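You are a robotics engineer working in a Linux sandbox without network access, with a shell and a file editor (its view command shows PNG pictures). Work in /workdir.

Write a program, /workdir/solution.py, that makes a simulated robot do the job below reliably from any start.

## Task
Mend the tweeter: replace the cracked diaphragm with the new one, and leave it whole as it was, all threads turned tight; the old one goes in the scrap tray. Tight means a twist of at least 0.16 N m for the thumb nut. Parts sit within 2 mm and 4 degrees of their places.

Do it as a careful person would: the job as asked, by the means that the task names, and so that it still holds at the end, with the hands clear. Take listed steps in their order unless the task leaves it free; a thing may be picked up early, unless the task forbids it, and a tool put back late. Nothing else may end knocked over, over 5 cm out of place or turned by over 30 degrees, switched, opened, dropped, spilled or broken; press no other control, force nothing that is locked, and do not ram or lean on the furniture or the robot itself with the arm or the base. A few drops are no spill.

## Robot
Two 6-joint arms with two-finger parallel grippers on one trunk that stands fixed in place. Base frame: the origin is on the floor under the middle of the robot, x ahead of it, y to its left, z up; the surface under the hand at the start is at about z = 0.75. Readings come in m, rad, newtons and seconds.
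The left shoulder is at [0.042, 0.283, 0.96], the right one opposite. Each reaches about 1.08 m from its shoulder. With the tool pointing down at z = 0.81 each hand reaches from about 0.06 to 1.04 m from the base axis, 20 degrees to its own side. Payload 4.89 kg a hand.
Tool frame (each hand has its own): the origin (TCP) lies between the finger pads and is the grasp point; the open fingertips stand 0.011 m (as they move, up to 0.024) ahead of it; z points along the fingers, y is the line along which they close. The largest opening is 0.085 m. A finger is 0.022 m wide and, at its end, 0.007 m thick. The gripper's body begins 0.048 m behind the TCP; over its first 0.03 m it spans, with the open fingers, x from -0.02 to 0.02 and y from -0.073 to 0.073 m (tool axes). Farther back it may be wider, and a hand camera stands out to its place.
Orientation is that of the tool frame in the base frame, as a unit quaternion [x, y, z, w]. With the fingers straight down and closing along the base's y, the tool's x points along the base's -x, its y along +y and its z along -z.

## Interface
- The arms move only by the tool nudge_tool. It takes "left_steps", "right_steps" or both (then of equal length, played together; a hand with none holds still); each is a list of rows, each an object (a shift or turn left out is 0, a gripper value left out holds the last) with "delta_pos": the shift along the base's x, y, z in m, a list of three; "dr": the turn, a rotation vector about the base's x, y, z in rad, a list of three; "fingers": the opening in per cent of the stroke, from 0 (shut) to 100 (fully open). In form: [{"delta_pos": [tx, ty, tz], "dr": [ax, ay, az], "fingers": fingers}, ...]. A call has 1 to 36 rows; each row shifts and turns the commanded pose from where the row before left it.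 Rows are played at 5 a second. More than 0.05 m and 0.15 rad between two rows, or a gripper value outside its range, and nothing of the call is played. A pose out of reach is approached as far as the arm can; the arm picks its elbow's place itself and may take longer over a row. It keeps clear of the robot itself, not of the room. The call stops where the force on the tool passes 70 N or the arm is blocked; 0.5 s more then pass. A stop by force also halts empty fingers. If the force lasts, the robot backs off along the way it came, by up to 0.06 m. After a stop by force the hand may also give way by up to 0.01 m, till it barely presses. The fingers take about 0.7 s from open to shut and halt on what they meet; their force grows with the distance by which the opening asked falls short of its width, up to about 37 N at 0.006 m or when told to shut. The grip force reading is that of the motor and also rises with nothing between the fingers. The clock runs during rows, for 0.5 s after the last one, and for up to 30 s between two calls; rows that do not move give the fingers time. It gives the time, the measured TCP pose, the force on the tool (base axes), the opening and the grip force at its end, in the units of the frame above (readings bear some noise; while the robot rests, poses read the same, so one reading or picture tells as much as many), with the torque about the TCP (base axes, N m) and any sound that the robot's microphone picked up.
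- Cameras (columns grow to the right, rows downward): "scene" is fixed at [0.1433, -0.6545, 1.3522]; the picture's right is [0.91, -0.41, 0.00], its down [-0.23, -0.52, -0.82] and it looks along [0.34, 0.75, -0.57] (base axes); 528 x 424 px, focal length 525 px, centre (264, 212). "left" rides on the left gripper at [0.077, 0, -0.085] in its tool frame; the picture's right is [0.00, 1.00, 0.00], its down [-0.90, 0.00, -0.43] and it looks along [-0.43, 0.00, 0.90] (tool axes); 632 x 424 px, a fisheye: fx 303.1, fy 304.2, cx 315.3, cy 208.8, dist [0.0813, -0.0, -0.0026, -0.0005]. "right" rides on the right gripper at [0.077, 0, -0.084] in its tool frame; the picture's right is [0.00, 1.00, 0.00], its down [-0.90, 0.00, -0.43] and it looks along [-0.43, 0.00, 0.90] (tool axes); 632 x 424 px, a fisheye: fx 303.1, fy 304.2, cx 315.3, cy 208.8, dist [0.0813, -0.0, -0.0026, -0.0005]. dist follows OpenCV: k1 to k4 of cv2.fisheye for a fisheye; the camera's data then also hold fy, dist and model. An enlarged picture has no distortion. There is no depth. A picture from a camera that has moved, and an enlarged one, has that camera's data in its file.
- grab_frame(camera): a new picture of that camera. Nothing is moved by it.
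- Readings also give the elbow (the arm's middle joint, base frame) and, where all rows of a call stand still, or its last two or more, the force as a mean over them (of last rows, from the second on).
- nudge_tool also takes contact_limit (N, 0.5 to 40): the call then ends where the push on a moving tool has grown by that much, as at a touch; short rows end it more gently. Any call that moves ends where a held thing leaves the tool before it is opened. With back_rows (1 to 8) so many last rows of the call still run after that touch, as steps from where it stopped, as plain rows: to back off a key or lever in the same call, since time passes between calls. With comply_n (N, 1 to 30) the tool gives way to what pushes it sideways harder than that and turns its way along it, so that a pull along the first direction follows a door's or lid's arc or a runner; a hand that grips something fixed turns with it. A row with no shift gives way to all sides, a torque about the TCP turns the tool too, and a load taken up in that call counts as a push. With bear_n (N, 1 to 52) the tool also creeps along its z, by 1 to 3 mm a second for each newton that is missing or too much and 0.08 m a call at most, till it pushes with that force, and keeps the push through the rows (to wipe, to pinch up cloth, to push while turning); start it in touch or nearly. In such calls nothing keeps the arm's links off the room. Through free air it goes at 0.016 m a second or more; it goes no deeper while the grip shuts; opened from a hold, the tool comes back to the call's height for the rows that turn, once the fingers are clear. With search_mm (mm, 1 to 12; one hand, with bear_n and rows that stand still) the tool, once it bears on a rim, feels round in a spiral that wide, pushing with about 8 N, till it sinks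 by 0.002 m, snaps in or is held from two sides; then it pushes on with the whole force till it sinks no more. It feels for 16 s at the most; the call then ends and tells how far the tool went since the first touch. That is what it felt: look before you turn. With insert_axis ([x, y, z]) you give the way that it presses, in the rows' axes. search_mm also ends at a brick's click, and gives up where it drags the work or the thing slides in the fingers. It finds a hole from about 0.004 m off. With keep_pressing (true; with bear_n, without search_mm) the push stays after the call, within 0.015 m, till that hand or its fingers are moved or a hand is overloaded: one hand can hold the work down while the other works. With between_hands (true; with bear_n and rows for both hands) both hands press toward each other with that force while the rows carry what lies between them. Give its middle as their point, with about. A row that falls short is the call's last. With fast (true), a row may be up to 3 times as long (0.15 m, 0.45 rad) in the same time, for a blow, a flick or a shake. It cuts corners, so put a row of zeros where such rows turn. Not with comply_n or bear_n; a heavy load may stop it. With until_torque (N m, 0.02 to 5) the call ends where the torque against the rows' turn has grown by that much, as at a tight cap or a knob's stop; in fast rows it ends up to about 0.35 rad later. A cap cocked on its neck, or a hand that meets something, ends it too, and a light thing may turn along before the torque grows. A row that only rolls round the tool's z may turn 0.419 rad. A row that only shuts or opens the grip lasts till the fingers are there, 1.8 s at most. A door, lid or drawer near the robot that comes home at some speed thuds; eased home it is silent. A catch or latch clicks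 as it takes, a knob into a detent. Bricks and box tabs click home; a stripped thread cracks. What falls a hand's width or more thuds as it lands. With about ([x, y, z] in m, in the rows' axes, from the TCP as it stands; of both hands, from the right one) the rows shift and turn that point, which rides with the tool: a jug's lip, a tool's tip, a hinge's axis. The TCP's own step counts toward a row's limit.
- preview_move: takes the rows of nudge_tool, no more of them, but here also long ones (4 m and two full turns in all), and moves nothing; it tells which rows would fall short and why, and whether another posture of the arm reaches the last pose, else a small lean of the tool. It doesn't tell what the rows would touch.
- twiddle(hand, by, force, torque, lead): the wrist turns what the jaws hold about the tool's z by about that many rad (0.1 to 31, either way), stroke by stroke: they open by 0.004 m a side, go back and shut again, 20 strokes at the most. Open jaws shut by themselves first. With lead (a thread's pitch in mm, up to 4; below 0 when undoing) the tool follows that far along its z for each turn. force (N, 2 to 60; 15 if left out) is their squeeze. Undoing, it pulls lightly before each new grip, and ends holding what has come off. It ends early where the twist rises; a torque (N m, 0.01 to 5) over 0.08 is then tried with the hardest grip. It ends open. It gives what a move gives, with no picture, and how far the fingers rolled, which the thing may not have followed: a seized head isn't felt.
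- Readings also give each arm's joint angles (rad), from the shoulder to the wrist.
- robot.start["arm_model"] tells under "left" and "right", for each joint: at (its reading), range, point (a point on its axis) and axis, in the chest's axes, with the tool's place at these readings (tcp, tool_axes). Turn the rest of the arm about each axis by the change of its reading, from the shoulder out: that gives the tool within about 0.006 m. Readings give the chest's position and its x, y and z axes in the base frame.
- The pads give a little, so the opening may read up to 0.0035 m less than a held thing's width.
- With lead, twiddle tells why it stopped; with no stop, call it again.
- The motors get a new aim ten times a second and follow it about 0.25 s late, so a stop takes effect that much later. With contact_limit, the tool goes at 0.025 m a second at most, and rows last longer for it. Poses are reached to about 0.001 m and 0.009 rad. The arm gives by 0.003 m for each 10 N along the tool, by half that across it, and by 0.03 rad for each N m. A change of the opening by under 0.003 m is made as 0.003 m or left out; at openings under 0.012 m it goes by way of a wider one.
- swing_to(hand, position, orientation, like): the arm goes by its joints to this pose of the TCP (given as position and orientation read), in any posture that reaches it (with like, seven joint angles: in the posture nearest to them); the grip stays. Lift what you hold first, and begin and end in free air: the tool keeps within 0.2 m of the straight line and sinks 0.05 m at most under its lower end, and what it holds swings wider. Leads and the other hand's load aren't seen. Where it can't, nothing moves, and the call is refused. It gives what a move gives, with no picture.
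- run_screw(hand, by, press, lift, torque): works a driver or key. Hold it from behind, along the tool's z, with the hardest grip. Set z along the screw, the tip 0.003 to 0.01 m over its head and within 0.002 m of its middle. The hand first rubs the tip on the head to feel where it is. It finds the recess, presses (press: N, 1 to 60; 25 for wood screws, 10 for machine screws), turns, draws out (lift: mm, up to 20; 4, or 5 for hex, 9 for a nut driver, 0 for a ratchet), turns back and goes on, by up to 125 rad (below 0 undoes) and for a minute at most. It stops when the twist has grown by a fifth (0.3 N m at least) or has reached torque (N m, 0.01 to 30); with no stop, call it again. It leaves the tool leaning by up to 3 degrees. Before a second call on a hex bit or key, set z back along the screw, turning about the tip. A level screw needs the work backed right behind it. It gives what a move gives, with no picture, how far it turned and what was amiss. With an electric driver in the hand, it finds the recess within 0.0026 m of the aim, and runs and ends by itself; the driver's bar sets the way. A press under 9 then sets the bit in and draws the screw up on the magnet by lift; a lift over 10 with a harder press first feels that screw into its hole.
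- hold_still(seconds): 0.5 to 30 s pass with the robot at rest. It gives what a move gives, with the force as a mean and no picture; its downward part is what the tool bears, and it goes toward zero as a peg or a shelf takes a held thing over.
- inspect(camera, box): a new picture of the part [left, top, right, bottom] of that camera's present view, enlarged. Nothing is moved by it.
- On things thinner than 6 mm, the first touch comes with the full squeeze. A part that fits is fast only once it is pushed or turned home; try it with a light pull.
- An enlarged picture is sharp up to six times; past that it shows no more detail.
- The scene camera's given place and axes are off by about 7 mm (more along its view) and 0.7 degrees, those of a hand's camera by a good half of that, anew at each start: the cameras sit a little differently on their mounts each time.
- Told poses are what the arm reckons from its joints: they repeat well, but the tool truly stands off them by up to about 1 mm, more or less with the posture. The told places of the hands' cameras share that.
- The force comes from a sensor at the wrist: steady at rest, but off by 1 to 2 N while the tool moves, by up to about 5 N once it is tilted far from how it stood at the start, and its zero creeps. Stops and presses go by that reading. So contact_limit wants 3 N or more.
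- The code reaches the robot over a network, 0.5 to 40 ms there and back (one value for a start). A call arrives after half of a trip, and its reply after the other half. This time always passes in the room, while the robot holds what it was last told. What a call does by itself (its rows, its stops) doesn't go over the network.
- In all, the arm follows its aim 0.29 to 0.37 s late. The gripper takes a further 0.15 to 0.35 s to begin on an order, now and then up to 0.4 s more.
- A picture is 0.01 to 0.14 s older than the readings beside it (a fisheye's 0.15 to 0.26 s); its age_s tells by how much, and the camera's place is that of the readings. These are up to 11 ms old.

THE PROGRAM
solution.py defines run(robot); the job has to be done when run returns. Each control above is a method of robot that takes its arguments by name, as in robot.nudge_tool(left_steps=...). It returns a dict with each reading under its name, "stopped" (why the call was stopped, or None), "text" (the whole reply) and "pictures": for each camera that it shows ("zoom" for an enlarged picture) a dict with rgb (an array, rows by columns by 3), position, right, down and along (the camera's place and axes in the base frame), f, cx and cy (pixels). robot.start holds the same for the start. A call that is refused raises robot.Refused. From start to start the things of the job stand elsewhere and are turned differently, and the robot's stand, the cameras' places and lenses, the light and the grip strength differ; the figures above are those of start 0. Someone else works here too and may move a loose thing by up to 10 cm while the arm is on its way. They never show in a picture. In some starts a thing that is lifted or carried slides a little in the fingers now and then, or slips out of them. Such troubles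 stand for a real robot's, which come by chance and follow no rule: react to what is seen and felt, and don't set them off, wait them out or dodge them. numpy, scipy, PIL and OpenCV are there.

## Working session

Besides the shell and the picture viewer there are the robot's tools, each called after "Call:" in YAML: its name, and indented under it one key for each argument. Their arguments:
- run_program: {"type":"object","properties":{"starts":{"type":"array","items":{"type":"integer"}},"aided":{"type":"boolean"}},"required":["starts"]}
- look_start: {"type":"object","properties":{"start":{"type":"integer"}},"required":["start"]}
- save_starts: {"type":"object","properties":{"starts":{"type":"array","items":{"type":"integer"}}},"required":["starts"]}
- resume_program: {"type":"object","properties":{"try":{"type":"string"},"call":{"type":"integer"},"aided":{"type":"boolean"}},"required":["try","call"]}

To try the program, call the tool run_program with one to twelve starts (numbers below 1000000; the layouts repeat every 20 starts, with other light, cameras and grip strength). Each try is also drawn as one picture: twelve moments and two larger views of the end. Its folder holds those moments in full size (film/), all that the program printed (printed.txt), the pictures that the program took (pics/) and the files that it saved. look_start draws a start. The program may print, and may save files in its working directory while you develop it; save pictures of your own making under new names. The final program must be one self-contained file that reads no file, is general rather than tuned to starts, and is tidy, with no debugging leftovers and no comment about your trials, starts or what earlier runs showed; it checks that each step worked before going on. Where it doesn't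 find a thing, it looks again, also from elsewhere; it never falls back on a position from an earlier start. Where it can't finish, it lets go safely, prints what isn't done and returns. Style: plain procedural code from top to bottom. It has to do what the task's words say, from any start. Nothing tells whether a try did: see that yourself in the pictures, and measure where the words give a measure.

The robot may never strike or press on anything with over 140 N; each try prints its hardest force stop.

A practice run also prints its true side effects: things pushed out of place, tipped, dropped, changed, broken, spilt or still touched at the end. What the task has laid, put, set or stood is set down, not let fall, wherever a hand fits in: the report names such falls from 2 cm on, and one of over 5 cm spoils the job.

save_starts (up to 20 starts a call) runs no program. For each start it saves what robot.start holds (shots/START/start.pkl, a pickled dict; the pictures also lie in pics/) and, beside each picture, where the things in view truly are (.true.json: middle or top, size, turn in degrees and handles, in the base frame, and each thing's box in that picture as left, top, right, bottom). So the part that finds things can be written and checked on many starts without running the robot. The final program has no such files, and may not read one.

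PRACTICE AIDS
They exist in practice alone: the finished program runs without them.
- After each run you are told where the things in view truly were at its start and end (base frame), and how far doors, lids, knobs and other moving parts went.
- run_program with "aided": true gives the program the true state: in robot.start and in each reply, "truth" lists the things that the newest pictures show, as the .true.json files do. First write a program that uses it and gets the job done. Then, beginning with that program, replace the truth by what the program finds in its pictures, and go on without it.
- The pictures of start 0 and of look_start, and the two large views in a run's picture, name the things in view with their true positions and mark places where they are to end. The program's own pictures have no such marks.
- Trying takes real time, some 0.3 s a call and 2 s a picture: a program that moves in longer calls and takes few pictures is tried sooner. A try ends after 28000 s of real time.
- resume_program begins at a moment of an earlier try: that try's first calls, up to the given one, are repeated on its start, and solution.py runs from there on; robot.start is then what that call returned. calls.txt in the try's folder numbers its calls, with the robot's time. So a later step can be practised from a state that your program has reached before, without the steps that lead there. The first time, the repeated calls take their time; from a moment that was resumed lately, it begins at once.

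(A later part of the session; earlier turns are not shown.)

```bash
cd /workdir; wc -l dev/s.py; sed -n 1,520p dev/s.py
```

```text
1044 dev/s.py
"""Mend the tweeter: swap its cracked diaphragm for the new one and close it up tight.

The left hand does the work and its camera does the looking. Lengths are in metres and
angles in radians. A pose is six numbers in the base frame: the middle of a part's
underside, and a rotation vector. `job` holds what has been read and found so far.
"""
from itertools import combinations, product
from types import SimpleNamespace

import cv2
import numpy as np
from scipy.optimize import least_squares
from scipy.spatial.transform import Rotation

DOWN = Rotation.from_quat([0, 1, 0, 0])
UP = np.array([0.0, 0.0, 1.0])
MIDDLE = np.zeros(3)
X, Y, Z, ROLL, PITCH, YAW = np.eye(6)
FULL_OPENING = 0.085
FINGER_REACH = 0.0241
WRIST = 2.85
ZOOM_BOX = [165, 70, 465, 370]
VANTAGES = [(0.40, 0.10), (0.40, -0.12), (0.40, 0.34), (0.55, 0.10), (0.28, 0.10)]

# Heights over the mat.
SURVEY = 0.35
HOVER = 0.16
CLEAR = 0.108
STUD_TOP = 0.088
KNOB_TOP = 0.087
THREAD_START = 0.0825
TRAY_RIM = 0.024
TRAY_FLOOR = 0.004

STUDS = [0.037 * np.array([np.cos(a), np.sin(a), 0]) for a in np.radians([0, 120, 240])]
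TWEETER_RADIUS = 0.06
LEAD = 0.001 / (2 * np.pi)
TIGHT = 0.25
TRIES = 6

# width: between the fingers; grasp: the TCP's height over the part's underside; seat: the
# underside's height in the tweeter; miss: how much higher it stops if it misses its seat;
# slack: how much higher it may seem to stop and still be home.
SIZES = {
    "nut": dict(radius=0.0115, width=0.022, grasp=0.0365, seat=0.076, miss=0.0055, slack=0.004),
    "cover": dict(radius=0.05, width=0.0276, grasp=0.0635, seat=0.038, miss=0.0175, slack=0.0025),
    "pad": dict(radius=0.021, width=0.042, grasp=0.028, seat=0.058, miss=0.004, slack=0.0008),
    "ring": dict(radius=0.025, width=0.05, grasp=0.024, seat=0.048, miss=0.004, slack=0.0011),
    "cracked diaphragm": dict(radius=0.025, width=0.05, grasp=0.023, seat=0.038, miss=0.005, slack=0.0016),
    "new diaphragm": dict(radius=0.025, width=0.05, grasp=0.023, seat=0.038, miss=0.005, slack=0.0016),
}

# The circles that show on each thing: radius, height, the arc in view (degrees from the
# side that faces the camera), centre, and the colour that lies inside it.
ALL, NEAR, FAR = (0, 180), (0, 90), (90, 180)
ANY, ORANGE, BRASS = (0.0, 0.0, 0.0), (1.0, -0.3, -0.7), (1.0, 0.3, -1.3)
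RIMS = {
    "nut": [(0.0114, 0.021, ALL, MIDDLE, ANY), (0.0033, 0.021, ALL, MIDDLE, ANY)],
    "held nut": [(0.0112, 0.021, (110, 180), MIDDLE, BRASS), (0.0032, 0.021, ALL, MIDDLE, ANY),
                 (0.00705, 0.0, (0, 48), MIDDLE, BRASS)],
    "cover": [(0.0495, 0.038, ALL, MIDDLE, ANY)] + [(0.0037, 0.038, ALL, at, ANY) for at in STUDS],
    "pad": [(0.0207, 0.0127, FAR, MIDDLE, ANY), (0.0209, 0.0005, NEAR, MIDDLE, ANY)],
    "seated pad": [(0.0207, 0.0125, FAR, MIDDLE, ANY), (0.0207, 0.004, NEAR, MIDDLE, ANY)],
    "ring": [(0.0249, 0.014, FAR, MIDDLE, ANY), (0.0214, 0.014, NEAR, MIDDLE, ANY),
             (0.025, 0.0, NEAR, MIDDLE, ANY)],
    "cracked diaphragm": [(0.0237, 0.0107, ALL, MIDDLE, ORANGE)],
    "new diaphragm": [(0.0237, 0.0107, ALL, MIDDLE, ORANGE)],
    "magnet": [(0.0502, 0.038, ALL, MIDDLE, ANY)],
    "stud": [(0.0027, STUD_TOP, FAR, MIDDLE, ANY)],
}
# Upright cylinders: radius, lower and upper height, centre.
POSTS = {
    "magnet": [(0.003, 0.042, 0.087, at) for at in STUDS],
    "stud": [(0.0031, 0.077, 0.087, MIDDLE)],
}
# Circles of known colour: radius, height, range of hue, range of saturation.
COLOURS = {
    "nut": [(0.0075, 0.021, (20, 70), (0.3, 1))],
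    "held nut": [(0.0075, 0.021, (20, 70), (0.3, 1))],
    "cover": [(0.024, 0.038, (-180, 180), (0, 0.45))],
    "pad": [(0.012, 0.013, (25, 90), (0.1, 0.65))],
    "seated pad": [(0.012, 0.013, (25, 90), (0.1, 0.65))],
    "ring": [(0.0232, 0.014, (-25, 14), (0.45, 1))],
    "cracked diaphragm": [(0.0225, 0.0107, (0, 40), (0.45, 1)), (0.007, 0.016, (10, 55), (0.42, 1))],
    "new diaphragm": [(0.0225, 0.0107, (0, 40), (0.45, 1)), (0.007, 0.016, (-180, 180), (0, 0.38))],
    "magnet": [(0.045, 0.038, (-180, 180), (0, 0.35))],
    "stud": [],
}
# A nut's head and shank: radius, and where each begins and ends along its axis, from its middle.
NUT_SHAPE = [(0.0112, (0.0005, 0.0105)), (0.007, (-0.0105, 0.0005))]
NUT_MIDDLE = 0.0105


class Trouble(Exception):
    """A step did not work."""


# ---------------------------------------------------------------- pictures

def camera(picture, mount):
    """The camera's place and axes, corrected by the error of its mount."""
    axes = np.array([picture["right"], picture["down"], picture["along"]]).T
    return picture["position"] + axes @ mount[:3], axes @ Rotation.from_rotvec(mount[3:]).as_matrix()


def project(picture, mount, points):
    eye, axes = camera(picture, mount)
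    x, y, z = np.moveaxis((points - eye) @ axes, -1, 0)
    if picture.get("model") == "fisheye":
        off_axis = np.hypot(x, y) + 1e-9
        angle = np.minimum(np.arctan2(off_axis, z), 1.5)
        scale = angle * np.polyval([*picture["dist"][::-1], 1], angle ** 2) / off_axis
    else:
        scale = 1 / np.maximum(z, 1e-3)
    return np.stack([picture["cx"] + picture["f"] * scale * x,
                     picture["cy"] + picture.get("fy", picture["f"]) * scale * y], -1)


def sample(picture, pixels):
    pixels = pixels.astype(np.float32)
    return cv2.remap(picture["rgb"].astype(np.float32), pixels[..., 0], pixels[..., 1], cv2.INTER_LINEAR)


def plan_view(picture, mount, centre, cells, cell):
    """The level plane through centre as seen from straight above, and each cell's place."""
    steps = np.arange(-cells, cells + 1) * cell
    points = centre + np.stack(np.meshgrid(steps, steps, [0.0], indexing="ij"), -1)[:, :, 0]
    return sample(picture, project(picture, mount, points)), points


def hue_and_saturation(rgb):
    hsv = cv2.cvtColor(rgb.astype(np.float32) / 255, cv2.COLOR_RGB2HSV)
    return (hsv[..., 0] + 180) % 360 - 180, hsv[..., 1]


def green(view):
    hue, saturation = hue_and_saturation(cv2.GaussianBlur(view, (0, 0), 1))
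    return cv2.morphologyEx(((hue > 65) & (saturation > 0.1)).astype(np.uint8), cv2.MORPH_CLOSE, np.ones((3, 3)))


def red(view):
    hue, saturation = hue_and_saturation(view)
    return ((hue > -25) & (hue < 14) & (saturation > 0.4)).astype(np.uint8)


def brass(view):
    view = cv2.GaussianBlur(view, (0, 0), 0.7)
    hue, saturation = hue_and_saturation(view)
    glint = (hue > 41) & (saturation > 0.2) & (view[..., 0] > 160)
    mask = (hue > 22) & (hue < 66) & ((saturation > 0.55) | glint)
    return cv2.morphologyEx(mask.astype(np.uint8), cv2.MORPH_CLOSE, np.ones((3, 3)))


def patches(mask, points):
    """The outlines of a mask's solid patches, in the base's x and y."""
    mask = cv2.morphologyEx(mask, cv2.MORPH_OPEN, np.ones((7, 7)))
    contours = cv2.findContours(mask, cv2.RETR_EXTERNAL, cv2.CHAIN_APPROX_NONE)[0]
    return [points[contour[:, 0, 1], contour[:, 0, 0], :2].astype(np.float32) for contour in contours]


def placed(pose, points):
    return pose[:3] + points @ Rotation.from_rotvec(pose[3:]).as_matrix().T


def apart(a, b):
    return np.linalg.norm(np.subtract(a[:2], b[:2]))


def wrapped(angle, period=2 * np.pi):
    return (angle + period / 2) % period - period / 2


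def axis(pose):
    return Rotation.from_rotvec(pose[3:]).apply(UP)


def fallen(pose):
    return axis(pose)[2] < 0.3


def bearing(pose):
    """The turn of the hand at which a fallen nut's head points to the camera's side."""
    x, y, _ = axis(pose)
    return np.arctan2(-y, -x)


def spokes(count):
    angles = np.linspace(0, 2 * np.pi, count, endpoint=False)
    return np.stack([np.cos(angles), np.sin(angles), 0 * angles], -1)


def circle_scores(picture, mount, centre, span, radius, cell):
    """For each point within span of centre: how well a level circle round it follows edges."""
    margin = int(radius / cell) + 3
    view, points = plan_view(picture, mount, centre, int(span / cell) + margin, cell)
    dx, dy = np.gradient(cv2.GaussianBlur(np.sqrt(view + 4), (0, 0), 0.8), axis=(0, 1))
    contrast = (dx * dx + dy * dy).sum(axis=2) + 0.03
    i, j = np.mgrid[-margin:margin + 1, -margin:margin + 1]
    circle = np.maximum(0, 1 - np.abs(np.hypot(i, j) - radius / cell) / 1.5)
    circle = circle / circle.sum() * np.exp(2j * np.arctan2(j, i))
    scores = (cv2.filter2D((dx * dx - dy * dy).sum(axis=2) / contrast, -1, circle.real.copy())
              + cv2.filter2D(2 * (dx * dy).sum(axis=2) / contrast, -1, circle.imag.copy()))
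    return scores[margin:-margin, margin:-margin], points[margin:-margin, margin:-margin]


def colours(picture, mount, kind, pose):
    seen = []
    for radius, height, _, _ in COLOURS[kind]:
        rgb = sample(picture, project(picture, mount, placed(pose, radius * spokes(36) + height * UP))[None])
        seen.append([value.item() for value in hue_and_saturation(np.median(rgb, axis=1)[None])])
    return seen


def colours_match(picture, mount, kind, pose):
    return all(hues[0] <= hue <= hues[1] and saturations[0] <= saturation <= saturations[1]
               for (hue, saturation), (_, _, hues, saturations) in zip(colours(picture, mount, kind, pose), COLOURS[kind]))


def outline(kind, pose, eye):
    """Points on a thing's visible edges, in its own axes, with their directions and tints."""
    eye = Rotation.from_rotvec(pose[3:]).inv().apply(eye - pose[:3])
    points, tangents, tints = [], [], []
    for radius, height, arc, at, tint in RIMS[kind]:
        out = spokes(int(np.clip(radius * 5000, 24, 240)))
        facing = np.degrees(np.arccos(np.clip((out @ (eye - at) - radius) / apart(eye, at), -1, 1)))
        out = out[(facing >= arc[0]) & (facing <= arc[1])]
        points += list(at + height * UP + radius * out)
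        tangents += list(np.cross(UP, out))
        tints += [tint] * len(out)
    for radius, low, high, at in POSTS.get(kind, []):
        across = np.cross(UP, eye - at)
        for sign in (1, -1):
            for height in np.arange(low, high, 0.0012):
                points.append(at + height * UP + sign * radius * across / np.linalg.norm(across))
                tangents.append(sign * UP)
                tints.append(ANY)
    return np.array(points), np.array(tangents), np.array(tints)


def edges(picture, mount, kind, pose, reach):
    """Look across the expected outline for the edge nearby: points, pixels, normals, found."""
    eye = camera(picture, mount)[0]
    points, tangents, tints = outline(kind, pose, eye)
    pixels = project(picture, mount, placed(pose, points))
    along = project(picture, mount, placed(pose, points + 1e-4 * tangents)) - pixels
    normals = along[:, ::-1] * [-1, 1] / (np.linalg.norm(along, axis=1)[:, None] + 1e-12)
    scale = np.sqrt(np.maximum(0.0003 * picture["f"] / np.linalg.norm(pose[:3] - eye), 0.01))
    scale = max(scale, scale ** 2)
    offsets = np.linspace(-reach, reach, 6 * reach + 1) * scale
    profiles = sample(picture, pixels[:, None] + normals[:, None] * offsets[None, :, None])
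    slopes = -np.gradient(cv2.GaussianBlur(np.sqrt(profiles + 4), (0, 1), 1.5), axis=1)
    strength = np.where(tints.any(axis=1)[:, None], np.einsum("ijk,ik->ij", slopes, tints), np.linalg.norm(slopes, axis=2))
    best = strength.argmax(axis=1)
    seen = (best > 1) & (best < len(offsets) - 2) & (strength.max(axis=1) > 0.04)
    return points, pixels + normals * offsets[best][:, None], normals / scale, seen


def fit(pictures, mount, kind, pose, free):
    """Move the pose in the free directions onto the edges; gives the share that agree, too."""
    free = np.array(free)
    for reach in (8, 5, 4):
        marks = [edges(picture, mount, kind, pose, reach) for picture in pictures]
        if any(seen.sum() < 12 for _, _, _, seen in marks):
            return 0.0, pose

        def misfit(change):
            return np.concatenate([
                np.sum((project(picture, mount, placed(pose + change @ free, points)) - pixels) * normals, axis=1)[seen]
                for picture, (points, pixels, normals, seen) in zip(pictures, marks)])

        result = least_squares(misfit, np.zeros(len(free)), loss="cauchy", x_scale="jac", ftol=1e-4, max_nfev=15)
        pose = pose + result.x @ free
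    return np.sum(np.abs(result.fun) < 1.3) / sum(len(seen) for _, _, _, seen in marks), pose


def hole_angle(picture, mount, pose):
    """The cover's turn, by its three holes: of the three answers, the one nearest the pose's."""
    radius, height = RIMS["cover"][1][:2]
    scores, _ = circle_scores(picture, mount, pose[:3] + height * UP, 0.04, radius, 0.0005)
    cells = np.round(np.linalg.norm(STUDS[0]) * spokes(360)[:, :2] / 0.0005).astype(int) + len(scores) // 2
    degrees = scores[cells[:, 0], cells[:, 1]].reshape(3, 120).sum(axis=0).argmax()
    return pose[5] + wrapped(np.radians(degrees) - pose[5], 2 * np.pi / 3)


def sightings(pictures, mount, kind, guess, span, free=()):
    """The qualities and poses of things of this kind within span of the guess, best first."""
    picture = pictures[0]
    radius, height = RIMS[kind][0][:2]
    cell = 0.001 if span > 0.03 else 0.0004
    scores, points = circle_scores(picture, mount, guess[:3] + height * UP, span, radius, cell)
    peaks = (scores == cv2.dilate(scores, np.ones((7, 7)))) & (scores > 0.15)
    found = []
    for point in points[peaks][np.argsort(-scores[peaks])][:30]:
        pose = np.r_[point - height * UP, guess[3:]]
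        if len(found) >= 6 or not colours_match(picture, mount, kind, pose):
            continue
        if kind == "cover":
            pose[5] = hole_angle(picture, mount, pose)
        turns = [YAW] if kind in ("cover", "magnet") else []
        quality, pose = fit(pictures, mount, kind, pose, [X, Y, *turns, *free])
        if quality > 0.42 and colours_match(picture, mount, kind, pose):
            found.append((quality, pose))
    found.sort(key=lambda sighting: -sighting[0])
    return [(quality, pose) for n, (quality, pose) in enumerate(found)
            if all(apart(pose, other) > radius for _, other in found[:n])]


def nut_silhouette(eye, pose, cells, cell):
    """The cells that a nut with its middle at this pose hides, in a plan view through that middle."""
    silhouette = np.zeros((2 * cells + 1, 2 * cells + 1), np.uint8)
    for radius, ends in NUT_SHAPE:
        rays = placed(pose, np.vstack([radius * spokes(24) + end * UP for end in ends])) - eye
        corners = (eye + rays * (pose[2] - eye[2]) / rays[:, 2:] - pose[:3]) / cell + cells
        cv2.fillConvexPoly(silhouette, cv2.convexHull(corners[:, 1::-1].round().astype(np.int32)), 1)
    return silhouette


def nut_lie(pictures, mount, guess):
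    """The quality and pose of what best fits the brass there: a nut upright, on its head or on its side."""
    middle, cells, span, cell = guess[:3] + NUT_MIDDLE * UP, 40, 30, 0.0005
    views = [plan_view(picture, mount, middle, cells + span, cell) for picture in pictures]
    masks = [brass(view) for view, _ in views]
    eyes = [camera(picture, mount)[0] for picture in pictures]
    points = views[0][1][cells:-cells, cells:-cells].reshape(-1, 3)
    found = []
    for turn in [0 * UP, np.pi * X[:3], *np.pi / 2 * spokes(36)]:
        scores = np.mean([cv2.matchTemplate(mask, nut_silhouette(eye, np.r_[middle, turn], cells, cell), cv2.TM_CCOEFF_NORMED)
                          for mask, eye in zip(masks, eyes)], axis=0)
        found.append((scores.max(), np.r_[points[scores.argmax(), :2], guess[2], turn]))
    return max(found, key=lambda sighting: sighting[0])


# ---------------------------------------------------------------- the arm

def tcp(job, hand="left"):
    return np.array(job.now[hand + "_position"])


def attitude(job, hand="left"):
    return Rotation.from_quat(job.now[hand + "_orientation"])


def heading(job):
    x, y, _ = attitude(job).apply([0, 1, 0])
    return np.arctan2(-x, y)


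def wrist(job):
    return job.now["left_joint angles"][6]


def upright(yaw=0.0, lean=0.0):
    """The hand pointing down, turned by yaw; a lean takes the wrist away from the camera's side."""
    return Rotation.from_euler("yz", [lean, yaw]) * DOWN


def leaning(facing):
    return np.arccos(min(1.0, -facing.apply(UP)[2]))


def close_look(job):
    return job.robot.inspect(camera="left", box=ZOOM_BOX)["pictures"]["zoom"]


def wide_look(job):
    return job.robot.grab_frame(camera="left")["pictures"]["left"]


def play(job, rows, hand="left", **limits):
    """Play the rows, check that a carried part is still there, and tell what stopped them."""
    for first in range(0, len(rows), 36):
        job.now = job.robot.nudge_tool(**{hand + "_steps": rows[first:first + 36]}, **limits)
        if job.held and job.now["left_finger_gap"] < job.held.width - 0.0025:
            job.held.pose, job.held = np.r_[tcp(job)[:2], job.floor, 0, 0, 0], None
            raise Trouble("it slipped out of the fingers")
        if job.now["stopped"]:
            break
    return job.now["stopped"]


def shares(total, count):
    return np.diff(np.outer(np.linspace(0, 1, count + 1), total).round(4), axis=0).round(4).tolist()


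def set_fingers(job, opening):
    play(job, [{"fingers": 100 * min(opening / FULL_OPENING, 1)}])


def shift(job, by, turn=(0, 0, 0), step=0.04, rest=0, hand="left", **limits):
    count = int(max(1, np.ceil(np.linalg.norm(by) / step), np.ceil(np.linalg.norm(turn) / 0.14)))
    rows = [{"delta_pos": a, "dr": b} for a, b in zip(shares(by, count), shares(turn, count))]
    return play(job, rows + [{"delta_pos": [0, 0, 0]}] * rest, hand, **limits)


def move(job, to, facing, hand="left", **options):
    turn = (facing * attitude(job, hand).inv()).as_rotvec()
    if shift(job, to - tcp(job, hand), turn, hand=hand, **options):
        raise Trouble("the arm was stopped on its way")


def feel_to(job, height, step, limit):
    """Go straight up or down to this height; tells whether a touch ended it."""
    return shift(job, (height - tcp(job)[2]) * UP, step=step, contact_limit=limit)


def rise(job, height=HOVER):
    if tcp(job)[2] < job.floor + height - 0.003:
        shift(job, (job.floor + height - tcp(job)[2]) * UP, step=0.025)


def roll(job, angle, step=0.41, **limits):
    """Turn the hand about the vertical; only an upright hand may take long steps."""
    step = step if leaning(attitude(job)) < 0.02 else min(step, 0.14)
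    return play(job, [{"dr": share} for share in shares(angle * UP, int(abs(angle) / step) + 1)], **limits)


def travel(job, point, height, yaw=0.0, lean=0.0, rest=2):
    """Go up, across and down, to stand over the point at this height over the mat."""
    rise(job, height)
    angle = wrapped(wrist(job) + yaw - heading(job)) - wrist(job)
    if abs(angle) > 0.1:
        roll(job, angle)
    if tcp(job)[2] > job.floor + height + 0.003:
        move(job, np.r_[point[:2], tcp(job)[2]], upright(yaw, lean))
    move(job, np.r_[point[:2], job.floor + height], upright(yaw, lean), rest=rest)


def align(job, point, tolerance=0.0004):
    """Nudge the TCP over the point; the joints move in small steps, so it may take a few."""
    for attempt in range(7):
        error = np.r_[point[:2] - tcp(job)[:2], 0]
        if np.linalg.norm(error) < tolerance + 0.00005 * attempt:
            break
        shift(job, error * (1 if np.linalg.norm(error) > 0.0015 else 0.6))


def reachable(job, point, facing=DOWN):
    x, y, z = (point - tcp(job)).tolist()
    turn = (facing * attitude(job).inv()).as_rotvec().tolist()
    reply = job.robot.preview_move(left_steps=[{"delta_pos": [x, y, 0], "dr": turn}, {"delta_pos": [0, 0, z]}])
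    return not reply.get("left hand would fall short", "").startswith("row")


def squeeze(job, part):
    set_fingers(job, part.width - 0.004)
    if abs(job.now["left_finger_gap"] - part.width) > 0.0025:
        release(job, part)
        raise Trouble("the fingers did not close on it")


def release(job, part):
    job.held = None
    set_fingers(job, part.width + 0.011)


# ---------------------------------------------------------------- finding things

def seat(job, part):
    return np.r_[placed(job.tweeter, part.at + part.seat * UP), job.tweeter[3:]]


def on_tweeter(job, pose):
    return pose[2] > job.floor + 0.025 and apart(pose, job.tweeter) < TWEETER_RADIUS


def on_stud(job, pose):
    return on_tweeter(job, pose) and any(apart(pose, placed(job.tweeter, at)) < 0.005 for at in STUDS)


def in_tray(job, pose):
    return cv2.pointPolygonTest(cv2.convexHull(job.tray_rim), pose[:2].tolist(), True) > 0.02


def nut_triangle(job, picture, span, free=()):
    """The tweeter's pose, if the picture shows three nuts spaced like its studs."""
    guess = np.r_[tcp(job)[:2], job.floor + SIZES["nut"]["seat"], 0, 0, 0]
    nuts = [pose[:2] for _, pose in sightings([picture], job.mount, "nut", guess, span, free)]
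    for trio in combinations(nuts, 3):
        if all(abs(apart(a, b) - apart(*STUDS[:2])) < 0.006 for a, b in combinations(trio, 2)):
            centre = np.mean(trio, axis=0)
            return np.r_[centre, job.floor, 0, 0, np.angle(np.sum(((trio - centre) @ [1, 1j]) ** 3)) / 3]
    return None


def find_tweeter(job):
    for vantage in VANTAGES:
        travel(job, vantage, SURVEY)
        rough = nut_triangle(job, wide_look(job), 0.3)
        if rough is not None:
            travel(job, rough, HOVER)
            job.tweeter = nut_triangle(job, close_look(job), 0.07, [Z])
            if job.tweeter is not None:
                return
    raise Trouble("the tweeter was not found")


def feel_height(job):
    """Touch the cover's knob with shut fingers: all heights are reckoned from it."""
    travel(job, job.tweeter, HOVER, rest=0)
    set_fingers(job, 0)
    expected = job.floor + KNOB_TOP + FINGER_REACH
    if not feel_to(job, expected + 0.012, 0.003, 4) and not feel_to(job, expected - 0.02, 0.001, 4):
        raise Trouble("the cover's knob was not felt")
    job.floor = job.tweeter[2] = tcp(job)[2] - FINGER_REACH - KNOB_TOP
    rise(job)
    set_fingers(job, FULL_OPENING)


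def calibrate(job):
    """Find how the camera sits on its mount, from four views of the three nuts."""
    pictures = []
    for height, yaw in ((0.2, 0), (0.15, 1.57), (0.15, -1.57), (0.15, 0)):
        travel(job, job.tweeter, height, yaw)
        pictures.append(close_look(job))
    top = RIMS["nut"][0][1] * UP
    nuts = np.array(STUDS) + SIZES["nut"]["seat"] * UP
    for _ in range(2):
        marks = [(picture, nut + top, project(picture, job.mount, pose[:3] + top))
                 for picture in pictures for nut in nuts for _, pose in
                 sightings([picture], job.mount, "nut", np.r_[placed(job.tweeter, nut), 0, 0, 0], 0.02, [Z])[:1]]
```

```bash
cd /workdir; sed -n 520,1100p dev/s.py
```

```text
                 sightings([picture], job.mount, "nut", np.r_[placed(job.tweeter, nut), 0, 0, 0], 0.02, [Z])[:1]]
        if len(marks) < 9:
            raise Trouble("the nuts were not seen well enough to calibrate the camera")

        def misfit(unknowns):
            mount, tweeter = unknowns[:6], job.tweeter + unknowns[6:] @ [X, Y, YAW]
            errors = [project(picture, mount, placed(tweeter, point)) - pixel for picture, point, pixel in marks]
            return np.r_[np.ravel(errors), mount[:3] / 0.02, mount[3:] / 0.04]

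        result = least_squares(misfit, np.r_[job.mount, 0, 0, 0], loss="soft_l1", x_scale=0.001)
        job.mount, job.tweeter = result.x[:6], job.tweeter + result.x[6:] @ [X, Y, YAW]
    if np.median(np.abs(result.fun)) > 1:
        raise Trouble("the camera's views do not agree")


def find_mat(job):
    for height in (SURVEY, SURVEY - 0.08):
        travel(job, job.tweeter, height)
        view, points = plan_view(wide_look(job), job.mount, job.tweeter[:3], 200, 0.002)
        large = [patch for patch in patches(green(view), points) if cv2.contourArea(patch) > 0.008]
        if large:
            job.mat = cv2.convexHull(np.vstack(large))
            return
    raise Trouble("the mat was not found")


def find_tray(job):
    for vantage, height in [(tcp(job), tcp(job)[2] - job.floor)] + [(vantage, SURVEY) for vantage in VANTAGES[:3]]:
        travel(job, vantage, height)
        view, points = plan_view(wide_look(job), job.mount, np.r_[vantage[:2], job.floor + TRAY_RIM], 200, 0.002)
        for patch in patches(red(view), points):
            centre, sides, _ = cv2.minAreaRect(patch)
            if 0.09 < min(sides) and max(sides) < 0.135 and cv2.contourArea(patch) > 0.7 * np.prod(sides):
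                job.tray, job.tray_rim = np.r_[centre, job.floor + TRAY_FLOOR], patch
                return
    raise Trouble("the scrap tray was not found")


def looks_like(job, kind, pose):
    """The ring hides the lower edge of a pad that sits in it."""
    return "seated pad" if kind == "pad" and on_tweeter(job, pose) else kind


def look_from_above(job, kind, guess, span):
    """The exact place of a thing whose height and rough place are known."""
    for offset, height in (((0, 0), HOVER), ((-0.02, 0.015), HOVER + 0.02), ((0.01, -0.02), HOVER + 0.04)):
        travel(job, guess[:2] + offset, height)
        for _, pose in sightings([close_look(job)], job.mount, looks_like(job, kind, guess), guess, span):
            return pose
    raise Trouble(f"the {kind} is not where it was")


def look_from_both_sides(job, kind, guess, span):
    """Sightings that include a thing's height and lean; with a wide span, at any height on the tweeter."""
    pictures = []
    for side in (-0.035, 0.035):
        travel(job, guess[:2] + [0, side], HOVER + 0.01)
        pictures.append(close_look(job))
    if kind == "nut":
        quality, pose = nut_lie(pictures, job.mount, guess)
        if quality > 0.78 and fallen(pose):
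            return [(quality, pose)]
    found = []
    for height in np.arange(guess[2], job.floor + 0.092, 0.0095) if span > 0.03 else [guess[2]]:
        start = np.r_[guess[:2], height, 0, 0, guess[5]]
        free = [Z] if kind == "nut" else [Z, ROLL, PITCH]
        found += sightings(pictures, job.mount, looks_like(job, kind, start), start, span, free)
    return sorted(found, key=lambda sighting: -sighting[0])


def plausible(job, part, pose):
    """Whether the part can be there: on the tweeter or about the mat, and not in another's place."""
    lowest = part.seat - 0.003 if on_tweeter(job, pose) else -0.013
    claimed = any(apart(other.pose, pose) < 0.012 and (other.kind == part.kind or abs(other.pose[2] - pose[2]) < 0.006)
                  for other in job.parts if other is not part and other.pose is not None)
    return pose[2] > job.floor + lowest and not claimed and cv2.pointPolygonTest(job.mat, pose[:2].tolist(), True) > -0.03


def likely_places(job, part):
    """Where a wide look shows something like the part. A nut may have fallen over, on the cover too."""
    picture, below = wide_look(job), np.r_[tcp(job)[:2], job.floor, 0, 0, 0]
    places = [pose for _, pose in sightings([picture], job.mount, part.kind, below, 0.35)]
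    for height in (0, part.seat) if part.kind == "nut" else ():
        view, points = plan_view(picture, job.mount, below[:3] + (height + NUT_MIDDLE) * UP, 350, 0.001)
        for patch in patches(brass(view), points):
            pose = np.r_[patch.mean(axis=0), job.floor + height, 0, 0, 0]
            if (0.0002 < cv2.contourArea(patch) < 0.001 and on_tweeter(job, pose) == bool(height)
                    and all(apart(pose, other) > 0.012 for other in places)):
                places.append(pose)
    return [pose for pose in places if plausible(job, part, pose)]


def search(job, part):
    """Find a part that may be anywhere on the tweeter or on the mat."""
    last = job.tweeter[:3] if part.pose is None else part.pose
    for vantage, height in [(last, HOVER + 0.05)] + [(job.tweeter[:2] + [0, y], 0.27) for y in (0.12, -0.12, 0)]:
        travel(job, vantage, height)
        places = [(pose, 0.015) for pose in sorted(likely_places(job, part), key=lambda pose: apart(pose, last))]
        places.insert(0 if on_tweeter(job, last) else len(places), (job.tweeter + part.seat * Z, 0.05))
        for place, span in places:
            for quality, pose in look_from_both_sides(job, part.kind, place, span):
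                if quality > 0.5 and plausible(job, part, pose):
                    flat = abs(pose[2] - job.floor) < 0.002 and not fallen(pose)
                    part.pose = np.r_[pose[:2], job.floor, 0, 0, pose[5]] if flat else pose
                    return
    raise Trouble(f"the {part.kind} was not found")


def free_spot(job, part, aim):
    """The place nearest the aim where the mat has room for the part and the fingers."""
    things = [(job.tweeter, TWEETER_RADIUS + 0.01)]
    things += [(other.pose, other.radius) for other in job.parts if other is not part]
    for side, gap in ((0, 0.03), (0, 0.02), (0.12, 0.015), (-0.12, 0.015)):
        travel(job, job.tweeter[:2] + [0, side], HOVER + 0.06)
        view, points = plan_view(wide_look(job), job.mount, job.tweeter[:3], 170, 0.002)
        size = [2 * int((part.radius + room) / 0.002) + 1 for room in (gap, gap / 2)]
        free = cv2.erode(green(view), cv2.getStructuringElement(cv2.MORPH_ELLIPSE, size), borderValue=0) > 0
        for at, radius in things:
            free &= np.linalg.norm(points[..., :2] - at[:2], axis=2) > radius + part.radius + gap
        while free.any():
            spot = points[free][np.linalg.norm(points[free][:, :2] - aim[:2], axis=1).argmin()]
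            if reachable(job, spot + [0.01 - gap, 0, part.grasp]):
                return spot
            free &= np.linalg.norm(points - spot, axis=2) > 0.015
    raise Trouble("there is no free place on the mat")


def in_hand(job):
    """The pose of the held part. A nut is too small to tell its depth, which is left as known."""
    kind = "held nut" if job.held.kind == "nut" else job.held.kind
    guess = np.r_[tcp(job) + attitude(job).apply(job.grip), 0, 0, heading(job) + job.twist]
    lean = np.r_[0, 0, 0, attitude(job).apply([0, 1, 0])]
    for _, pose in sightings([close_look(job)], job.mount, kind, guess, 0.012, [lean] if kind == "held nut" else [lean, Z]):
        job.grip = attitude(job).inv().apply(pose[:3] - tcp(job))
        job.twist = pose[5] - heading(job)
        return pose
    raise Trouble("it is not seen between the fingers")


# ---------------------------------------------------------------- handling

def finger_places(part, yaw):
    out = (part.width / 2 + 0.01) * np.array([-np.sin(yaw), np.cos(yaw)])
    return [part.pose[:2] + out, part.pose[:2] - out]


def grasp_yaw(job, part):
    """The turn of the hand that leaves the fingers room on both sides of the part."""
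    if part.kind == "cover":
        return part.pose[5]
    if on_tweeter(job, part.pose) and (part.kind != "nut" or on_stud(job, part.pose)):
        return job.tweeter[5]
    things = [(point, 0) for point in job.snags + list(job.tray_rim[::4])]
    things += [(other.pose, other.radius) for other in job.parts
               if other is not part and abs(other.pose[2] - part.pose[2]) < 0.015]
    if on_tweeter(job, part.pose):
        things += [(job.tweeter, 0.014)] + [(placed(job.tweeter, at), 0.004) for at in STUDS]
    else:
        things.append((job.tweeter, TWEETER_RADIUS + 0.02))

    def merit(yaw):
        room = min(apart(finger, at) - radius for finger in finger_places(part, yaw) for at, radius in things)
        return min(room, 0.016) - 0.001 * abs(yaw)

    if abs(axis(part.pose)[2]) < 0.3:
        return max(wrapped(bearing(part.pose) + np.array([0, np.pi / 2]), np.pi), key=merit)
    return max(np.linspace(-1.5, 1.5, 13), key=merit)


def plan_grasp(job, part):
    """The TCP's place, the hand's turn and its lean. Close to the trunk the hand has to lean."""
    height = FINGER_REACH + 0.002 if fallen(part.pose) else part.grasp
    for yaw, lean in product((grasp_yaw(job, part), 0.0), (0.0, 0.15, 0.28, 0.4)):
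        point = part.pose[:3] + height * UP + lean * np.array([0.022 * np.cos(yaw), 0.022 * np.sin(yaw), 0.008])
        if reachable(job, point - [0.003, 0, 0.003], upright(yaw, lean)):
            return point, yaw, lean
    raise Trouble("it lies out of reach")


def reach_for(job, part, grasp=None):
    """Look at the part once more and bring the open fingers down round it."""
    if not fallen(part.pose):
        part.pose = look_from_above(job, part.kind, part.pose, 0.012)
    point, yaw, job.lean = grasp or plan_grasp(job, part)
    release(job, part)
    travel(job, point, HOVER, yaw, job.lean, rest=0)
    threaded = part.kind == "nut" and on_stud(job, part.pose)
    if threaded:
        roll(job, -WRIST - wrist(job))
    if feel_to(job, point[2], 0.005, 5):
        job.snags += finger_places(part, yaw)
        raise Trouble("the fingers met something on the way down")
    align(job, point, 0.0004 if on_tweeter(job, part.pose) else 0.0007)
    return threaded


def held_by_thread(job):
    """Try a light pull on the gripped nut, and go back if it holds."""
    height = tcp(job)[2]
    holds = shift(job, 0.008 * UP, step=0.001, contact_limit=5)
    if holds:
        shift(job, (height - tcp(job)[2]) * UP)
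    return holds


def unscrew(job, nut):
    """Undo the nut stroke by stroke; it ends in the fingers, just over its stud."""
    for _ in range(10):
        squeeze(job, nut)
        roll(job, WRIST - wrist(job))
        nut.pose[2] += 2 * WRIST * LEAD
        if nut.pose[2] > job.floor + THREAD_START - 0.0007 and not held_by_thread(job):
            return
        release(job, nut)
        roll(job, -WRIST - wrist(job))
        shift(job, (nut.pose[2] + nut.grasp - tcp(job)[2]) * UP)
    raise Trouble("it does not come off its stud")


def fetch(job, part, grasp=None):
    """Take hold of the part and lift it clear of the tweeter."""
    if reach_for(job, part, grasp):
        unscrew(job, part)
        job.grip = part.grasp * UP
    else:
        squeeze(job, part)
        job.grip = attitude(job).inv().apply(part.pose[:3] - tcp(job))
    job.held, job.twist = part, part.pose[5] - heading(job)
    height = tcp(job)[2]
    if on_tweeter(job, part.pose) and feel_to(job, job.floor + CLEAR + part.grasp, 0.005, 12):
        feel_to(job, height, 0.002, 15)
        release(job, part)
        raise Trouble("it is stuck")


def carry(job, point, yaw=0.0):
    travel(job, point, CLEAR + job.grip[2], yaw, job.lean, rest=0)


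def hold_over(job, target, level=True):
    """Look at the held part and hold it over the target; gives the TCP's goal."""
    shift(job, np.zeros(3), rest=1)
    pose = in_hand(job)
    turn = np.r_[-pose[3:5], 0]
    if not level or np.linalg.norm(turn) < 0.035 or leaning(Rotation.from_rotvec(turn) * attitude(job)) > 0.3:
        turn = np.zeros(3)
    if job.held.kind == "cover":
        turn[2] = wrapped(target[5] - pose[5], 2 * np.pi / 3)
    offset = Rotation.from_rotvec(turn).apply(tcp(job) - pose[:3])
    shift(job, np.r_[target[:2], pose[2]] + offset - tcp(job), turn)
    return target[:3] + offset


def set_down(job, spot):
    """Lower the held part until it stands on the spot, and let go."""
    part = job.held
    target = np.r_[spot, job.tweeter[3:]]
    carry(job, target, target[5] if part.kind == "cover" else 0.0)
    shift(job, (spot[2] + 0.05 + job.grip[2] - tcp(job)[2]) * UP)
    goal = hold_over(job, target)
    if feel_to(job, goal[2] + 0.008, 0.005, 4) or not feel_to(job, goal[2] - 0.006, 0.001, 3):
        raise Trouble("it did not land where it should")
    part.pose = target
    release(job, part)
    rise(job)


def feel_down(job, spot, yaw, lean):
    """Set the held part down by touch alone, however it hangs in the fingers."""
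    part = job.held
    travel(job, spot - upright(yaw, lean).apply(job.grip), CLEAR + part.grasp, yaw, lean, rest=0)
    if not feel_to(job, spot[2] + part.grasp + 0.02, 0.005, 4) and not feel_to(job, spot[2] + 0.01, 0.001, 3):
        raise Trouble("the mat was not felt")
    part.pose = np.r_[spot, 0, 0, 0]
    release(job, part)
    travel(job, spot, HOVER, yaw, rest=0)


def stand_up(job, nut):
    """Tip a fallen nut upright, by quarter turns, at the mat's empty end where the hand has room to lean."""
    away = (job.tweeter[:2] - job.tray[:2]) / apart(job.tweeter, job.tray)
    yaw = np.arctan2(away[1], away[0])
    spot = free_spot(job, nut, job.tweeter[:2] + 0.2 * away)
    for _ in range(6):
        turn = wrapped(yaw - bearing(nut.pose)) if axis(nut.pose)[2] > -0.5 else 0.0
        if apart(nut.pose, spot) < 0.03 and abs(turn) < 0.4:
            point = nut.pose[:3] + 0.007 * UP + upright(yaw - turn, -0.35).apply([0.004, 0, -FINGER_REACH])
            fetch(job, nut, (point, yaw - turn, -0.35))
            feel_down(job, spot, yaw, 1.15)
        else:
            fetch(job, nut)
            feel_down(job, spot, np.clip(wrapped(heading(job) + turn), -2.2, 2.2), job.lean)
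        search(job, nut)
        if not fallen(nut.pose):
            return
    raise Trouble("it does not stand up")


def insert(job, target):
    """Lower the held part into its place, tapping round about until it sinks, and let go."""
    part = job.held
    carry(job, target, target[5] - job.twist if part.kind == "cover" else job.tweeter[5])
    goal = hold_over(job, target)
    if feel_to(job, goal[2] + part.miss + 0.007, 0.004, 4):
        raise Trouble("it met something on the way down")
    for offsets in ([MIDDLE], [MIDDLE], 0.0009 * spokes(4), 0.0017 * spokes(6)):
        # Between the studs the hand has no room to lean; there the seat levels the part.
        goal = hold_over(job, target, level=part.kind in ("nut", "cover"))
        for offset in offsets:
            align(job, goal + offset)
            if not feel_to(job, goal[2] - 0.006, 0.001, 4):
                raise Trouble("it did not land where it should")
            if tcp(job)[2] < goal[2] + part.slack:
                part.pose = target
                return release(job, part)
            if part.kind == "nut":
                job.grip[2] = tcp(job)[2] - job.floor - STUD_TOP
            shift(job, 0.004 * UP, step=0.003)
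    raise Trouble("it does not go into its place")


def grip_anew(job, nut):
    """Open, wind the wrist back, follow the nut down and shut again."""
    release(job, nut)
    roll(job, WRIST - wrist(job))
    shift(job, (nut.pose[2] + nut.grasp - tcp(job)[2]) * UP)
    squeeze(job, nut)


def turn_down(job, nut, step):
    """One stroke of the wrist; tells whether a rising twist ended it."""
    start = wrist(job)
    stopped = roll(job, -WRIST - start, step, until_torque=0.1)
    nut.pose[2] -= (start - wrist(job)) * LEAD
    return stopped


def run_down(job, nut):
    """Turn a nut that sits on the start of its thread until it meets the cover."""
    move(job, nut.pose[:3] + nut.grasp * UP, upright(heading(job)))
    roll(job, WRIST - wrist(job))
    align(job, nut.pose)
    squeeze(job, nut)
    shift(job, -0.001 * UP)
    turn_down(job, nut, 0.41)
    if not held_by_thread(job):
        job.held, job.grip = nut, nut.grasp * UP
        raise Trouble("it did not catch the thread")
    for _ in range(10):
        grip_anew(job, nut)
        near = nut.pose[2] < job.floor + nut.seat + 0.0023
        if turn_down(job, nut, 0.16 if near else 0.41):
            if near:
                return
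            raise Trouble("it jams on its thread")
    raise Trouble("it does not run down")


def tighten(job, nut):
    """Turn on in small steps, with the hardest grip, until the wrist at rest reads it tight."""
    release(job, nut)
    roll(job, max(0.0, -wrist(job)))
    slack = job.now["left_wrist_torque"][2]
    squeeze(job, nut)
    set_fingers(job, 0)
    for _ in range(40):
        roll(job, -0.04)
        if job.now["left_wrist_torque"][2] - slack > TIGHT:
            release(job, nut)
            return rise(job)
    raise Trouble("it does not get tight")


def check_seated(job, part):
    """See that the part sits in its place, at its height and level."""
    target = seat(job, part)
    for _, pose in look_from_both_sides(job, part.kind, target, 0.005)[:1]:
        level = part.kind == "pad" or np.linalg.norm(pose[3:5]) < 0.085
        if level and apart(pose, target) < 0.0035 and abs(pose[2] - target[2]) < 0.0025:
            return
    raise Trouble("it is not seen sitting in its place")


# ---------------------------------------------------------------- the job

def get_ready(job, spare):
    for hand in ("left", "right"):
        shift(job, max(0.0, job.floor + SURVEY - tcp(job, hand)[2]) * UP, hand=hand)
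    move(job, np.array([0.42, -0.48, job.floor + SURVEY]), DOWN, hand="right")
    find_tweeter(job)
    feel_height(job)
    calibrate(job)
    for part in job.parts:
        part.pose = None if part is spare else seat(job, part)
    find_mat(job)
    find_tray(job)
    search(job, spare)


def lay_out(job, part, aim):
    spot = free_spot(job, part, aim)
    fetch(job, part)
    set_down(job, spot)


def take_off(job, part):
    """Lay the part on the mat; the nuts go to the tray's side, to leave room for the others."""
    if fallen(part.pose):
        stand_up(job, part)
    if on_tweeter(job, part.pose):
        lay_out(job, part, (job.tweeter[:3] + job.tray) / 2 if part.kind == "nut" else job.tweeter)


def bring_within_reach(job, part):
    """A part that only a leaning hand can take is first moved to where an upright one can."""
    _, _, lean = plan_grasp(job, part)
    if lean:
        lay_out(job, part, part.pose)


def scrap(job, part):
    if not in_tray(job, part.pose):
        fetch(job, part)
        carry(job, job.tray)
        find_tray(job)
        set_down(job, job.tray)
    part.pose = look_from_above(job, part.kind, part.pose, 0.025)
    find_tray(job)
    if not in_tray(job, part.pose):
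        raise Trouble("it is not seen lying in the tray")


def put_on(job, part):
    if not on_tweeter(job, part.pose):
        bring_within_reach(job, part)
        job.tweeter = look_from_above(job, "magnet", job.tweeter, 0.02)
    fetch(job, part)
    insert(job, seat(job, part))
    check_seated(job, part)


def screw_on(job, nut):
    if fallen(nut.pose):
        stand_up(job, nut)
    stud = np.r_[seat(job, nut)[:2], job.floor, 0, 0, 0]
    if not on_tweeter(job, nut.pose):
        bring_within_reach(job, nut)
        stud = look_from_above(job, "stud", stud, 0.004)
    fetch(job, nut)
    insert(job, stud + THREAD_START * Z)
    run_down(job, nut)
    tighten(job, nut)
    nut.pose[2] = job.floor + nut.seat
    check_seated(job, nut)


def go_over(job, nut):
    reach_for(job, nut)
    tighten(job, nut)


def withdraw(job):
    """Bring the hand up and clear, and set down what it holds."""
    if not job.held:
        set_fingers(job, job.now["left_finger_gap"] + 0.008)
    if tcp(job)[2] < job.floor + HOVER:
        feel_to(job, job.floor + HOVER, 0.005, 15)
    if job.held:
        feel_down(job, free_spot(job, job.held, job.held.pose), 0.0, max(0.0, job.lean))


def persist(job, what, step, part):
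    """Do a step; after any trouble clear the hand, find the part again and start over."""
    for attempt in range(TRIES):
        try:
            if attempt:
                withdraw(job)
            if attempt and step is not get_ready:
                search(job, part)
            return step(job, part)
        except (Trouble, job.robot.Refused) as why:
            print(f"{what}: {why}")
    raise Trouble(f"could not {what}")


def let_go(job):
    """Leave the work with nothing in the hand and the hand clear."""
    for _ in range(3):
        try:
            return withdraw(job)
        except (Trouble, job.robot.Refused) as why:
            print(f"let go: {why}")
    part, job.held = job.held, None
    if part:
        feel_to(job, job.floor + part.grasp - 0.005, 0.003, 4)
        release(job, part)
    rise(job)


def run(robot):
    nuts = [SimpleNamespace(kind="nut", at=at, pose=None, **SIZES["nut"]) for at in STUDS]
    cover, pad, ring, cracked, spare = others = [
        SimpleNamespace(kind=kind, at=MIDDLE, pose=None, **SIZES[kind])
        for kind in ("cover", "pad", "ring", "cracked diaphragm", "new diaphragm")]
    job = SimpleNamespace(robot=robot, now=robot.start, mount=np.zeros(6), floor=0.76,
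                          parts=nuts + others, held=None, snags=[])

    steps = [("find the things", get_ready, spare)]
    steps += [(f"undo nut {n}", take_off, nut) for n, nut in enumerate(nuts, 1)]
    steps += [(f"take off the {part.kind}", take_off, part) for part in (cover, pad, ring)]
    steps += [("scrap the cracked diaphragm", scrap, cracked)]
    steps += [(f"fit the {part.kind}", put_on, part) for part in (spare, ring, pad, cover)]
    steps += [(f"screw on nut {n}", screw_on, nut) for n, nut in enumerate(nuts, 1)]
    steps += [(f"make sure that nut {n} is tight", go_over, nut) for n, nut in enumerate(nuts, 1)]
    steps += [("make sure that the cracked diaphragm is in the tray", scrap, cracked)]
    try:
        while steps:
            persist(job, *steps[0])
            steps.pop(0)
    except Trouble as why:
        let_go(job)
        print(f"Stopped: {why}. Not done: " + "; ".join(what for what, _, _ in steps))
        return
    rise(job, SURVEY)
    print("The tweeter is mended.")
```

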